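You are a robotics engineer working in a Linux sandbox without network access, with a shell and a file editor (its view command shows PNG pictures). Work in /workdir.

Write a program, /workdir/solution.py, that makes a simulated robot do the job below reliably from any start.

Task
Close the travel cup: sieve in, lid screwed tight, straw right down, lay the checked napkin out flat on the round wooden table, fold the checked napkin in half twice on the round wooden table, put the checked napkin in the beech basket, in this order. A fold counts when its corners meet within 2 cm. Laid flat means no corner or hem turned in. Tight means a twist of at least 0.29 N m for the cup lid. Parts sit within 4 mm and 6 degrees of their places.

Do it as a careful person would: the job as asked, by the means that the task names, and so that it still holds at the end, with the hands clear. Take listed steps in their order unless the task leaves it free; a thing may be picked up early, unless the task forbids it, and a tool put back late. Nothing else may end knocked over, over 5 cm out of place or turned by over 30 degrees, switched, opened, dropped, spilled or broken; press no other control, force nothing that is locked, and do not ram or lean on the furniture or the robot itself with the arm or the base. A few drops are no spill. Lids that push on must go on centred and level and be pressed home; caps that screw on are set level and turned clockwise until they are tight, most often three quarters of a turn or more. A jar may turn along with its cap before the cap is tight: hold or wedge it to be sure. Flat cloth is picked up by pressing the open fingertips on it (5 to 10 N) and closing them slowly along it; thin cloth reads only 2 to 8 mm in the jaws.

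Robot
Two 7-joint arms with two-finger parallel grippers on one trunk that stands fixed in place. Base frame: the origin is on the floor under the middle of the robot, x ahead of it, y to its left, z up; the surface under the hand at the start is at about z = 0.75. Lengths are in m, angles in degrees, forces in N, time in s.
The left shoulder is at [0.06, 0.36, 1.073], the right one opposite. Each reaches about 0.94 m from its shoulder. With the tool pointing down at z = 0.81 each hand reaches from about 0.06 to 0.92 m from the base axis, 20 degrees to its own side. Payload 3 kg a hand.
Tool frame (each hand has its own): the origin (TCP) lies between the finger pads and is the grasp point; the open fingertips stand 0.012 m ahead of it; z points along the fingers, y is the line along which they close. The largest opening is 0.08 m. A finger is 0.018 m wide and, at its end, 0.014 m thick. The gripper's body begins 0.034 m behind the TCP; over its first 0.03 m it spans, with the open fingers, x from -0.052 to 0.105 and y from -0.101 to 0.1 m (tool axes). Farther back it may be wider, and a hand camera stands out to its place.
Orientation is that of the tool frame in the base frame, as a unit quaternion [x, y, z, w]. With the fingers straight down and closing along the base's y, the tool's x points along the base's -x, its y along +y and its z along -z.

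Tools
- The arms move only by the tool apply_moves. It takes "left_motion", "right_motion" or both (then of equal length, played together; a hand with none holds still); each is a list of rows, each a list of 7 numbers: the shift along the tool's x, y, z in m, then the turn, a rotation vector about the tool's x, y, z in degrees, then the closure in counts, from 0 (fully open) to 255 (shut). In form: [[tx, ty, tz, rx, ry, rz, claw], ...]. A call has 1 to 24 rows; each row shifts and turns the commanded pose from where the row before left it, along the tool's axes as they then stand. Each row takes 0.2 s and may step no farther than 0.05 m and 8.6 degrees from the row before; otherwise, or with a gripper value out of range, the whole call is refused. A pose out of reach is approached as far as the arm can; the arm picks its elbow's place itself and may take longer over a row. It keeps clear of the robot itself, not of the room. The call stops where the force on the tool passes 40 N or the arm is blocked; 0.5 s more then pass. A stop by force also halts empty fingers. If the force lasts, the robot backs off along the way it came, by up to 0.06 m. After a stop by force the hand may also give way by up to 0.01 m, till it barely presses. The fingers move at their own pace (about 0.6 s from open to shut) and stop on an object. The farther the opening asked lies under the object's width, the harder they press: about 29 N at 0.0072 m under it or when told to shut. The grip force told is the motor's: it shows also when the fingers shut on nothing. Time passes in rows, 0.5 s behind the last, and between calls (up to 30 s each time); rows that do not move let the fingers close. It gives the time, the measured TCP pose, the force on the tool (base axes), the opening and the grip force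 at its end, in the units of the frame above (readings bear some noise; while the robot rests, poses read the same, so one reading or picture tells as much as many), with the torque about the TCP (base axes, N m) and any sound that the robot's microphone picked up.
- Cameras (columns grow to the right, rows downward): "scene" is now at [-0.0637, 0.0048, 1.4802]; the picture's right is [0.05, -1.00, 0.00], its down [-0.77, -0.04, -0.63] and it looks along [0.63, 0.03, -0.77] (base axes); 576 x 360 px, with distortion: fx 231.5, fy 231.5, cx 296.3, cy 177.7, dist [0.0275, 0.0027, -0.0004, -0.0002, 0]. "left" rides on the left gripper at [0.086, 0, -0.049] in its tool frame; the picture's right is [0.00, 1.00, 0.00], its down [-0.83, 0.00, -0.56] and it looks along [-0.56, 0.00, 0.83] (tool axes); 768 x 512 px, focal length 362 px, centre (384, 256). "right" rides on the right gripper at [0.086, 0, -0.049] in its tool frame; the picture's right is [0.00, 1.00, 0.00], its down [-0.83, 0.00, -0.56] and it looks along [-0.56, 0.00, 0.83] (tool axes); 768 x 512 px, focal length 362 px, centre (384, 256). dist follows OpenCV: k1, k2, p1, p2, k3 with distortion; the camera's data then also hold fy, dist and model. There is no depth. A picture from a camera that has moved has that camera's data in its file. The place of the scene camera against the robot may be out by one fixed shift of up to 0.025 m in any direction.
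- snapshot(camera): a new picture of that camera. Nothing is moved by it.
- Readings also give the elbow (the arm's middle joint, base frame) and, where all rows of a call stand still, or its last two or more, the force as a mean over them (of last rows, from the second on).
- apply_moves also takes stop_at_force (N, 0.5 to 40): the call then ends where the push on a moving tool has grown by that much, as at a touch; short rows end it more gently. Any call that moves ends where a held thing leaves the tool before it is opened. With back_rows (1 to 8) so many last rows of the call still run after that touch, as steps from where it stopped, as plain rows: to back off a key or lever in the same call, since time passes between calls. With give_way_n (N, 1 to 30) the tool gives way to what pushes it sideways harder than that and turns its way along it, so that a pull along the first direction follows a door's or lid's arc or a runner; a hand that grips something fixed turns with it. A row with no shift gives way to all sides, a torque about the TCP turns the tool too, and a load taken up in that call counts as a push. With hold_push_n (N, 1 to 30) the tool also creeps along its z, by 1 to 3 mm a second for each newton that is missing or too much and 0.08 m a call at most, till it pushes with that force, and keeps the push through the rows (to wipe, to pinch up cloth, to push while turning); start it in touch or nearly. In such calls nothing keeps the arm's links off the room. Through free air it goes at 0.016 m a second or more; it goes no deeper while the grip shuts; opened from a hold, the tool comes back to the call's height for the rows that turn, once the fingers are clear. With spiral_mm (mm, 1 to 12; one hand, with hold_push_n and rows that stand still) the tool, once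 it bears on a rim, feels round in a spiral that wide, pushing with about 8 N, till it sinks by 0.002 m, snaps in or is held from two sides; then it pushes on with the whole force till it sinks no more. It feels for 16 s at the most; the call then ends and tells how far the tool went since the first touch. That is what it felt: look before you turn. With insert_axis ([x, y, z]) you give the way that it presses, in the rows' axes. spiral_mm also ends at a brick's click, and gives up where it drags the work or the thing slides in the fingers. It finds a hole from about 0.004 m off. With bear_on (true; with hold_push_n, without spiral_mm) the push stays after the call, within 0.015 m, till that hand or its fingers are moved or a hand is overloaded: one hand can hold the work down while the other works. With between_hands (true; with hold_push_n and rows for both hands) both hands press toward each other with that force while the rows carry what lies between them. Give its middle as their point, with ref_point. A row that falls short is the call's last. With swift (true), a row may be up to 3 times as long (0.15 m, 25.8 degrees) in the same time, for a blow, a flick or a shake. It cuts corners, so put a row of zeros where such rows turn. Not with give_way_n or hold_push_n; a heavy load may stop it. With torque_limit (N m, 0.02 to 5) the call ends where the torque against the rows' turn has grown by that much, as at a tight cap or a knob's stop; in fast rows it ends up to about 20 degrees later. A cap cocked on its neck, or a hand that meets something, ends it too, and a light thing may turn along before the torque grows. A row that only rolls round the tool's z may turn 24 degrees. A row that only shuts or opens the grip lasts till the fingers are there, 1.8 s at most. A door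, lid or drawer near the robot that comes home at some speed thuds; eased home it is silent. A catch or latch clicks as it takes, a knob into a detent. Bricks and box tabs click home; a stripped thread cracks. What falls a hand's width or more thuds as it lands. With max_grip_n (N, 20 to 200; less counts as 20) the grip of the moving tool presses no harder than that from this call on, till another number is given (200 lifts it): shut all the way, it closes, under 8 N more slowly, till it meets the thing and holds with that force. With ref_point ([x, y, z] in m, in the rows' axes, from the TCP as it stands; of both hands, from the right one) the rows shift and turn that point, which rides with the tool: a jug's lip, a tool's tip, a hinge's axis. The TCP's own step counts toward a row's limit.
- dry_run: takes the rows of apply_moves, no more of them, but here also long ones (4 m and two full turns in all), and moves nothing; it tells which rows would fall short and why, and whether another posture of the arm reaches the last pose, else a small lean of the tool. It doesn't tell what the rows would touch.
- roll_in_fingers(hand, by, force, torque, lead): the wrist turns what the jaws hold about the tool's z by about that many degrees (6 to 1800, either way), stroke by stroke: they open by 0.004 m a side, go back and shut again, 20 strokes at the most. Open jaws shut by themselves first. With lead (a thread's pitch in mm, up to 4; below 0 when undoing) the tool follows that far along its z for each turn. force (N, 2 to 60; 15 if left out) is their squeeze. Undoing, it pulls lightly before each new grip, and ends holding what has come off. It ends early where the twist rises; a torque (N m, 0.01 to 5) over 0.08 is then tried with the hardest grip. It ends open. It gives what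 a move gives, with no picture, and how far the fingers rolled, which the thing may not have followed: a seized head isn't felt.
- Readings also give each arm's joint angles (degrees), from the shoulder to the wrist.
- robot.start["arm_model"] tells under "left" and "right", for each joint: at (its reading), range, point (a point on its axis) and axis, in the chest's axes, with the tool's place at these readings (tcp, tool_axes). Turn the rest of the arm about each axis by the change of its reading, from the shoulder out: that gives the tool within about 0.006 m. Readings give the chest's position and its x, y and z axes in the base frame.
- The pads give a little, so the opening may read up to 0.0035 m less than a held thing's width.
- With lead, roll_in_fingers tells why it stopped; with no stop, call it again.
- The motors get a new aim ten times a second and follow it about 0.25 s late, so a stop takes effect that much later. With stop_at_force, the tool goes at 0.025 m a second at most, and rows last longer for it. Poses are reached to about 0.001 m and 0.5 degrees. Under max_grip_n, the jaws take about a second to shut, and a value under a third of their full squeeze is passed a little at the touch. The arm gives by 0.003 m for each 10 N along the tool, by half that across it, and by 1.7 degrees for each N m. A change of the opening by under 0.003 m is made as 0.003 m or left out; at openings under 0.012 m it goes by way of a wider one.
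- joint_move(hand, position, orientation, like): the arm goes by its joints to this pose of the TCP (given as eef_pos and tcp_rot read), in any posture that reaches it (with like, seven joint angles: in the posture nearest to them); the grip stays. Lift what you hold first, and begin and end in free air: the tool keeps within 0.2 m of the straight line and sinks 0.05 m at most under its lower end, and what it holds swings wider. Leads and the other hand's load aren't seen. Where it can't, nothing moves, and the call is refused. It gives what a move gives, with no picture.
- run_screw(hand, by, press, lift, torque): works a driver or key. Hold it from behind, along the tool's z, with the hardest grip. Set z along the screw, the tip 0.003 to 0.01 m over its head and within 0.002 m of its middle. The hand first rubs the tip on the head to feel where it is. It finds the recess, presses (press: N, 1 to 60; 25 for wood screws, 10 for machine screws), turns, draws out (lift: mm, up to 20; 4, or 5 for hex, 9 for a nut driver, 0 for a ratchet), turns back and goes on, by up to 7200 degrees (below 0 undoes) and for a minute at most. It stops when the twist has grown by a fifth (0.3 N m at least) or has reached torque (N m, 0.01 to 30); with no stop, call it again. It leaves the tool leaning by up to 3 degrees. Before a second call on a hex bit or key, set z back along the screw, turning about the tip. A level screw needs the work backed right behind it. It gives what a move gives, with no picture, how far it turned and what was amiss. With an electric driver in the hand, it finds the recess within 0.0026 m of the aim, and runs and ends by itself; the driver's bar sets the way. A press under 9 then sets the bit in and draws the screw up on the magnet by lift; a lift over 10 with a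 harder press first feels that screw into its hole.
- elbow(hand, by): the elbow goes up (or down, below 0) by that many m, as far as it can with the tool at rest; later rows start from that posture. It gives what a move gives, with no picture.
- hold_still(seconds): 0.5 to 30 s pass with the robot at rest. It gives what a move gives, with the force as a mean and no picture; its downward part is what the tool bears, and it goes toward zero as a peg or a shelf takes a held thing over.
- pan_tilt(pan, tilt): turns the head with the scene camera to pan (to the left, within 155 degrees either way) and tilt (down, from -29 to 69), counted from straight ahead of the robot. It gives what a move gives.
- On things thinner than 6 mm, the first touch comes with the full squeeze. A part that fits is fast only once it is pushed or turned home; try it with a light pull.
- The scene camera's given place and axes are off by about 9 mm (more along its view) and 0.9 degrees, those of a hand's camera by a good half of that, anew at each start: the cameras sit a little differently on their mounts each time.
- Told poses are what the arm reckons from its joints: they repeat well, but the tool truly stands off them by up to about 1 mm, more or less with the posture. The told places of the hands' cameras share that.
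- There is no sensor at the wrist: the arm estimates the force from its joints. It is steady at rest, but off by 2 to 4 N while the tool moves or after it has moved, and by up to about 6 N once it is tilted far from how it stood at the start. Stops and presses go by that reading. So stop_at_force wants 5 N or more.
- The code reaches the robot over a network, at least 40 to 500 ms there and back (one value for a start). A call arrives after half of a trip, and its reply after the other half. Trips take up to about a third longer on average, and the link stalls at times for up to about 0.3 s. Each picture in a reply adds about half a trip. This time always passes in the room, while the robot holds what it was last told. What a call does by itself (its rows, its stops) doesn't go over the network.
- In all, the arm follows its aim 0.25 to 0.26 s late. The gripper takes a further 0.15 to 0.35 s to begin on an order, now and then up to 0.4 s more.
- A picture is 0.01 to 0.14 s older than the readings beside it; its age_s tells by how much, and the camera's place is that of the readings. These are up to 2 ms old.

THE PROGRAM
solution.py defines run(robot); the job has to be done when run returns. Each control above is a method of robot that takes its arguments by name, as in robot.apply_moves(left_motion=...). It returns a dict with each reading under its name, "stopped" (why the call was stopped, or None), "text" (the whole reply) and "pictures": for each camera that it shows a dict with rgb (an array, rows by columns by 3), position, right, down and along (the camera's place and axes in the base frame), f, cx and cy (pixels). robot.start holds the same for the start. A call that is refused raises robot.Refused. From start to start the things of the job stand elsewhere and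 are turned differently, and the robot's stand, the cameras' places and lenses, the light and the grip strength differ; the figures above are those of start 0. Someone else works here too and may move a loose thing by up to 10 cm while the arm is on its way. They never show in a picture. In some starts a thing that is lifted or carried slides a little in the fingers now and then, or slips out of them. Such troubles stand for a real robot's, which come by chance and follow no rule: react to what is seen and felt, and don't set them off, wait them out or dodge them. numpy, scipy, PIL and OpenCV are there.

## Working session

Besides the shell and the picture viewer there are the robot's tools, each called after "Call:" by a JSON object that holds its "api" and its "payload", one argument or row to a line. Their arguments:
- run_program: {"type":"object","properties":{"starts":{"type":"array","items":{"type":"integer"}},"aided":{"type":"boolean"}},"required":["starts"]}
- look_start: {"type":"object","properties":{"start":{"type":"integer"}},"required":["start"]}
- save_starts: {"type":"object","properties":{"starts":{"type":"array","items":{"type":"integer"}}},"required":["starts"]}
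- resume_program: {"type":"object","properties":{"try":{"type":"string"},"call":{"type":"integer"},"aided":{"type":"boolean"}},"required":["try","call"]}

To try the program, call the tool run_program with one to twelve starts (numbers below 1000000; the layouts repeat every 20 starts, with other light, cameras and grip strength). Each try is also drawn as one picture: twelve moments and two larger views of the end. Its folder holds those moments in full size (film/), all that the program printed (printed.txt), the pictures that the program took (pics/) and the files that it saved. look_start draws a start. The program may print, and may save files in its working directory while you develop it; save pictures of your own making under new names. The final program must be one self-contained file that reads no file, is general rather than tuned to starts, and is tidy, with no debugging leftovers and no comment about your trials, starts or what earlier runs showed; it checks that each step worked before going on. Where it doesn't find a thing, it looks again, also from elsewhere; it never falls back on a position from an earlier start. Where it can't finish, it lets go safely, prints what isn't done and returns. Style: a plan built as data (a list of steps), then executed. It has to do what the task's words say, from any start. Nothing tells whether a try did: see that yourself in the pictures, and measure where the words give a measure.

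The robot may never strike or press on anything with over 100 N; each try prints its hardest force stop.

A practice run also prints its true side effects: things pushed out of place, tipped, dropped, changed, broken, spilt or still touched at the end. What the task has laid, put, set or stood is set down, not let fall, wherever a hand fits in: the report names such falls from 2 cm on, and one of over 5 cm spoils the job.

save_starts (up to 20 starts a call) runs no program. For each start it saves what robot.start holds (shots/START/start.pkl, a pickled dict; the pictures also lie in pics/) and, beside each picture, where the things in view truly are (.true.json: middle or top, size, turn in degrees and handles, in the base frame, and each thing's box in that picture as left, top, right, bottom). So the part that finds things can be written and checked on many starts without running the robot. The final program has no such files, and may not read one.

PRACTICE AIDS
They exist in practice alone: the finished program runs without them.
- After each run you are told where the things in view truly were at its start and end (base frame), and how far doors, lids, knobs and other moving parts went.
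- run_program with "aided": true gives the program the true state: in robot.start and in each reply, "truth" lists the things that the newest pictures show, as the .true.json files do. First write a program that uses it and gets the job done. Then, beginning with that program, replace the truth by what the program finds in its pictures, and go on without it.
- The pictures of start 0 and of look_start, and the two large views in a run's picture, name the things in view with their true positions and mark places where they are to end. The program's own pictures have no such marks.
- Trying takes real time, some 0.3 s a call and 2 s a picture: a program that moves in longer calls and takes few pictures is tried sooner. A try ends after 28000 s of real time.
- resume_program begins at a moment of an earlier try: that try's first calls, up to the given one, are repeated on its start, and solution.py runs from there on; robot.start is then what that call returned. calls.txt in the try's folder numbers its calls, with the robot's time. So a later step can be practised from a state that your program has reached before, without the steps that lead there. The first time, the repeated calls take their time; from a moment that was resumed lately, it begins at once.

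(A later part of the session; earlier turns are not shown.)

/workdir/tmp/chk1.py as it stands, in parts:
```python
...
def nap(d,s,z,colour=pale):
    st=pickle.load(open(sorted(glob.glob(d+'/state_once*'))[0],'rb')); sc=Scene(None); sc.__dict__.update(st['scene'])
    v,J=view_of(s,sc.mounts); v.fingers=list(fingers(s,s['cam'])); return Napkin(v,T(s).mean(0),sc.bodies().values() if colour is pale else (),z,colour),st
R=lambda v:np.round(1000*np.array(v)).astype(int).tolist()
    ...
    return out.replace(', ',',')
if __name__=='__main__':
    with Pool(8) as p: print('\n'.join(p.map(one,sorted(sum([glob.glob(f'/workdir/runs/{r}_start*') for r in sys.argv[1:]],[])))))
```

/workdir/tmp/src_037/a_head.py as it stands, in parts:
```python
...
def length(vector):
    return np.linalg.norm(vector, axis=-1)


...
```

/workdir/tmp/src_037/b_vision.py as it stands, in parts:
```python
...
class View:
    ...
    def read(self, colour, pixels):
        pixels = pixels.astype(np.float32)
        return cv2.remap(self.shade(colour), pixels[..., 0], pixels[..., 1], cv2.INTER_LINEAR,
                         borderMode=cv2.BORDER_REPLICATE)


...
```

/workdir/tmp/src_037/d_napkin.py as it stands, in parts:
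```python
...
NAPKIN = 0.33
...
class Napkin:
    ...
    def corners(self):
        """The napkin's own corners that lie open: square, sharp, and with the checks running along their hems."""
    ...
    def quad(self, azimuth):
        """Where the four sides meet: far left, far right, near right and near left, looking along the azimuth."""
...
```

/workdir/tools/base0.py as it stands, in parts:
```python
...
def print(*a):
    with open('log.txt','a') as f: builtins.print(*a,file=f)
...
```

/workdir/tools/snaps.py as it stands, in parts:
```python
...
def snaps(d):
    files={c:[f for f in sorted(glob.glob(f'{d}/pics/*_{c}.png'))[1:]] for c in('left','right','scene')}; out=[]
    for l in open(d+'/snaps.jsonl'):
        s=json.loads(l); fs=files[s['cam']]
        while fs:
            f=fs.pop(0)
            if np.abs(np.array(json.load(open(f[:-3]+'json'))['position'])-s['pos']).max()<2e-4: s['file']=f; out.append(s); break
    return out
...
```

```bash
cd /workdir; for d in runs/037_start* runs/038_start*; do echo -n "${d:5} "; grep -E "^#[0-9]+ t[0-9]+ take_up<fold_once" $d/log.txt | tail -2 | sed -E 's/.* r\[/r[/; s/T[-0-9.]+ //' | cut -c1-75 | paste -sd' ' | sed -E 's/q\[[^]]*\] *$//' | tr -d '\n'; grep "SAY F1" $d/log.txt | head -1 | cut -c7-; [ -z "$(grep 'SAY F1' $d/log.txt)" ] && echo; done
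```

```text
037_start0 r[550,-524,764] F[0,-1,12] w0.006 g15 q[-32,30,12,132,-18,19,-95]  r[548,-523,776] F[0,-1,1] w0.0023 g29  [[-8,3],[19,1]]
037_start1 r[558,-523,763] F[0,0,12] w0.0022 g18 q[-19,34,11,124,-16,23,-85]  r[557,-523,777] F[1,0,2] w0.0018 g31  [[-6,-6],[-7,-8]]
037_start10 r[552,-522,764] F[1,1,4] w0.0021 g19 q[6,20,-9,153,25,8,-116]  r[551,-522,778] F[-1,1,-1] w0.0021 g18  [[-7,-8],[-4,-8]]
037_start14 r[554,-521,763] F[0,-5,11] w0.0022 g16 q[-23,30,4,131,-6,19,-102]  r[552,-520,777] F[0,-3,1] w0.0022 g28  [[-7,-7],[-1,-8]]
037_start15 r[509,-520,764] F[0,1,11] w0.0022 g22 q[-36,37,18,120,-25,27,-88]  r[507,-519,776] F[1,2,0] w0.0022 g36  [[-3,-7],[-5,-10]]
037_start2 r[552,-521,764] F[-2,-2,14] w0.0022 g20 q[-22,30,3,132,-5,19,-103]  r[551,-520,776] F[1,0,-1] w0.0022 g21  [[-7,-7],[-4,-8]]
037_start3 r[544,-522,763] F[1,-2,12] w0.0023 g21 q[-29,29,9,133,-14,18,-98]  r[542,-521,775] F[0,-1,0] w0.0021 g35  [[-5,-5],[-5,-7]]
037_start4 r[554,-522,764] F[0,-1,11] w0.0021 g22 q[-136,-47,129,128,66,38,-145]  r[553,-522,776] F[0,1,-2] w0.0021 g23  [[-6,-6],[-3,-8]]
037_start5 r[499,-524,764] F[-2,2,13] w0.002 g23 q[-37,32,12,128,-17,21,-100]  r[498,-522,776] F[0,0,-1] w0.0017 g43  [[-6,-7],[-5,-9]]
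037_start6 r[552,-521,763] F[0,-2,12] w0.0064 g5 q[-26,30,7,132,-11,19,-98]  r[550,-520,775] F[1,-2,-1] w0.0021 g22  [[-6,-8],[-6,-9]]
037_start8 r[553,-519,764] F[-3,0,12] w0.0051 g3 q[-21,30,2,132,-4,18,-103]  r[552,-519,776] F[-1,-1,-1] w0.0021 g22  [[-7,-6],[-5,-8]]
037_start9 r[549,-521,763] F[-1,-1,11] w0.0022 g23 q[-42,37,27,123,-36,27,-76]  r[546,-522,776] F[0,-1,0] w0.0022 g23  [[-7,-5],[-4,-9]]
038_start0 r[552,-522,764] F[-2,1,13] w0.0023 g17 q[-30,30,10,131,-15,20,-96]  r[551,-521,776] F[-1,-3,0] w0.0021 g30  [[-7,-6],[-3,-8]]
038_start1 r[551,-520,763] F[-2,1,11] w0.0022 g18 q[-19,33,11,126,-16,22,-84]  r[550,-521,776] F[-1,0,1] w0.0022 g18  [[-5,-11],[-3,-11]]
038_start10 r[550,-520,764] F[-2,2,5] w0.0024 g21 q[7,20,-10,153,27,8,-117]  r[549,-520,777] F[0,-1,-1] w0.0024 g33  [[-25,-11],[18,3]]
038_start14 r[553,-519,764] F[-2,0,12] w0.0022 g16 q[-23,30,4,132,-7,19,-102]  r[552,-519,776] F[-2,-2,2] w0.0022 g28  [[-6,-10],[-4,-8]]
038_start15 r[510,-520,764] F[2,2,11] w0.0022 g22 q[-36,37,18,119,-25,27,-88]  r[508,-520,775] F[0,1,0] w0.0022 g36  [[-2,-10],[-5,-9]]
038_start2 r[551,-520,764] F[0,0,10] w0.0022 g22 q[-21,30,2,132,-4,18,-103]  r[549,-520,776] F[0,1,-2] w0.0019 g36  [[-4,-8],[-1,-9]]
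038_start3 r[552,-521,763] F[-1,2,13] w0.0023 g22 q[-28,30,8,131,-11,19,-99]  r[551,-520,776] F[1,0,0] w0.0021 g35  [[-5,-6],[0,-9]]
038_start4 r[557,-522,764] F[-2,-1,14] w0.0021 g23 q[-32,30,16,132,-23,20,-85]  r[556,-522,776] F[0,0,-1] w0.0021 g23  [[-6,-4],[-4,-8]]
038_start5 r[502,-523,764] F[-1,1,12] w0.002 g22 q[-36,32,11,128,-16,21,-100]  r[500,-522,775] F[0,0,0] w0.002 g43  [[-6,-7],[-5,-10]]
038_start6 r[551,-520,763] F[-1,-3,11] w0.0054 g3 q[-27,30,7,132,-12,19,-98]  r[550,-520,776] F[-1,-1,-2] w0.0021 g22  [[-6,-9],[-4,-8]]
038_start8 
038_start9 r[550,-522,763] F[0,1,12] w0.0022 g18 q[-42,38,27,123,-36,27,-76]  r[548,-522,776] F[1,0,1] w0.0019 g37  [[-9,-6],[-4,-9]]
```

```bash
cd /workdir; cat > tmp/chk2.py <<'E'
exec(open('/workdir/tmp/chk1.py').read().split("def one")[0])
def one(d):
    try:
        S=snaps(d); out=d[-11:]
        s=[s for s in S if 'is_flat' in s['tag']][-1]; n,st=nap(d,s,.751); az=st['napkin']['azimuth']; q=n.quad(az); C=n.corners()
        c=[min(C,key=lambda c:length(c.tip-p)) for p in q]
        out+=f" {[round(float(x.doubt),2) for x in c]} {R([length(x.tip-p) for x,p in zip(c,q)])} checks {n.checks} area {n.area/NAPKIN**2:.3f}"
    except Exception as e: out+=' '+repr(e)[:40]
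    return out.replace(', ',',')
if __name__=='__main__':
    with Pool(8) as p: print('\n'.join(p.map(one,sorted(sum([glob.glob(f'/workdir/runs/{r}_start*') for r in sys.argv[1:]],[])))))
E
python3 tmp/chk2.py 037 038 2>&1 | grep -v -i warn; python3 - <<'E'
import cv2,numpy as np,sys
sys.path.insert(0,'/workdir/tools'); from snaps import snaps
T=[]
for d,t in(('038_start10','drape'),('038_start10','look<flatten'),('038_start10','is_flat'),('038_start9','is_flat'),('037_start10','is_flat')):
    S=[s for s in snaps('/workdir/runs/'+d) if t in s['tag']]
    if S: T.append(cv2.resize(cv2.imread(S[-1]['file'])[10:130,200:580],None,fx=2.5,fy=2.5,interpolation=cv2.INTER_CUBIC))
cv2.imwrite('/workdir/tmp/m.png',np.vstack(T))
E
```

```text
/037_start0 [0.08,0.18,0.16,0.28] [2,5,5,4] checks 100 area 1.035
/037_start1 [0.16,0.21,0.17,0.12] [1,4,3,7] checks 100 area 1.042
037_start10 [0.07,0.21,0.22,0.23] [1,5,4,11] checks 100 area 1.045
037_start14 [0.14,0.22,0.18,0.31] [1,5,1,7] checks 100 area 1.024
037_start15 [0.12,0.2,0.18,0.26] [1,5,5,6] checks 100 area 1.040
/037_start2 [0.1,0.2,0.22,0.25] [3,5,7,3] checks 100 area 1.040
/037_start3 [0.06,0.18,0.2,0.2] [2,3,5,3] checks 100 area 1.022
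/037_start4 [0.17,0.22,0.18,0.25] [1,5,5,5] checks 100 area 1.050
/037_start5 [0.15,0.25,0.2,0.31] [2,7,7,9] checks 100 area 1.041
/037_start6 [0.11,0.19,0.2,0.32] [2,6,3,4] checks 100 area 1.027
/037_start8 [0.11,0.19,0.2,0.24] [1,5,2,2] checks 100 area 1.027
/037_start9 [0.08,0.16,0.21,0.19] [1,6,4,10] checks 100 area 1.046
/038_start0 [0.03,0.19,0.23,0.23] [1,6,4,3] checks 100 area 1.034
/038_start1 [0.12,0.2,0.17,0.31] [1,6,3,8] checks 100 area 1.039
038_start10 [0.1,0.21,0.24,0.36] [1,5,4,15] checks 100 area 1.042
038_start14 [0.13,0.18,0.18,0.32] [1,6,2,6] checks 100 area 1.024
038_start15 [0.16,0.19,0.22,0.24] [2,5,6,6] checks 100 area 1.038
/038_start2 [0.11,0.19,0.26,0.26] [2,6,8,3] checks 100 area 1.042
/038_start3 [0.08,0.18,0.17,0.2] [0,5,1,2] checks 100 area 1.028
/038_start4 [0.12,0.2,0.21,0.26] [1,5,3,5] checks 100 area 1.040
/038_start5 [0.18,0.18,0.17,0.27] [2,6,7,5] checks 100 area 1.044
/038_start6 [0.11,0.21,0.2,0.27] [1,5,2,2] checks 100 area 1.029
/038_start8 IndexError('list index out of range')
/038_start9 [0.11,0.17,0.21,0.19] [1,5,3,10] checks 100 area 1.047
```

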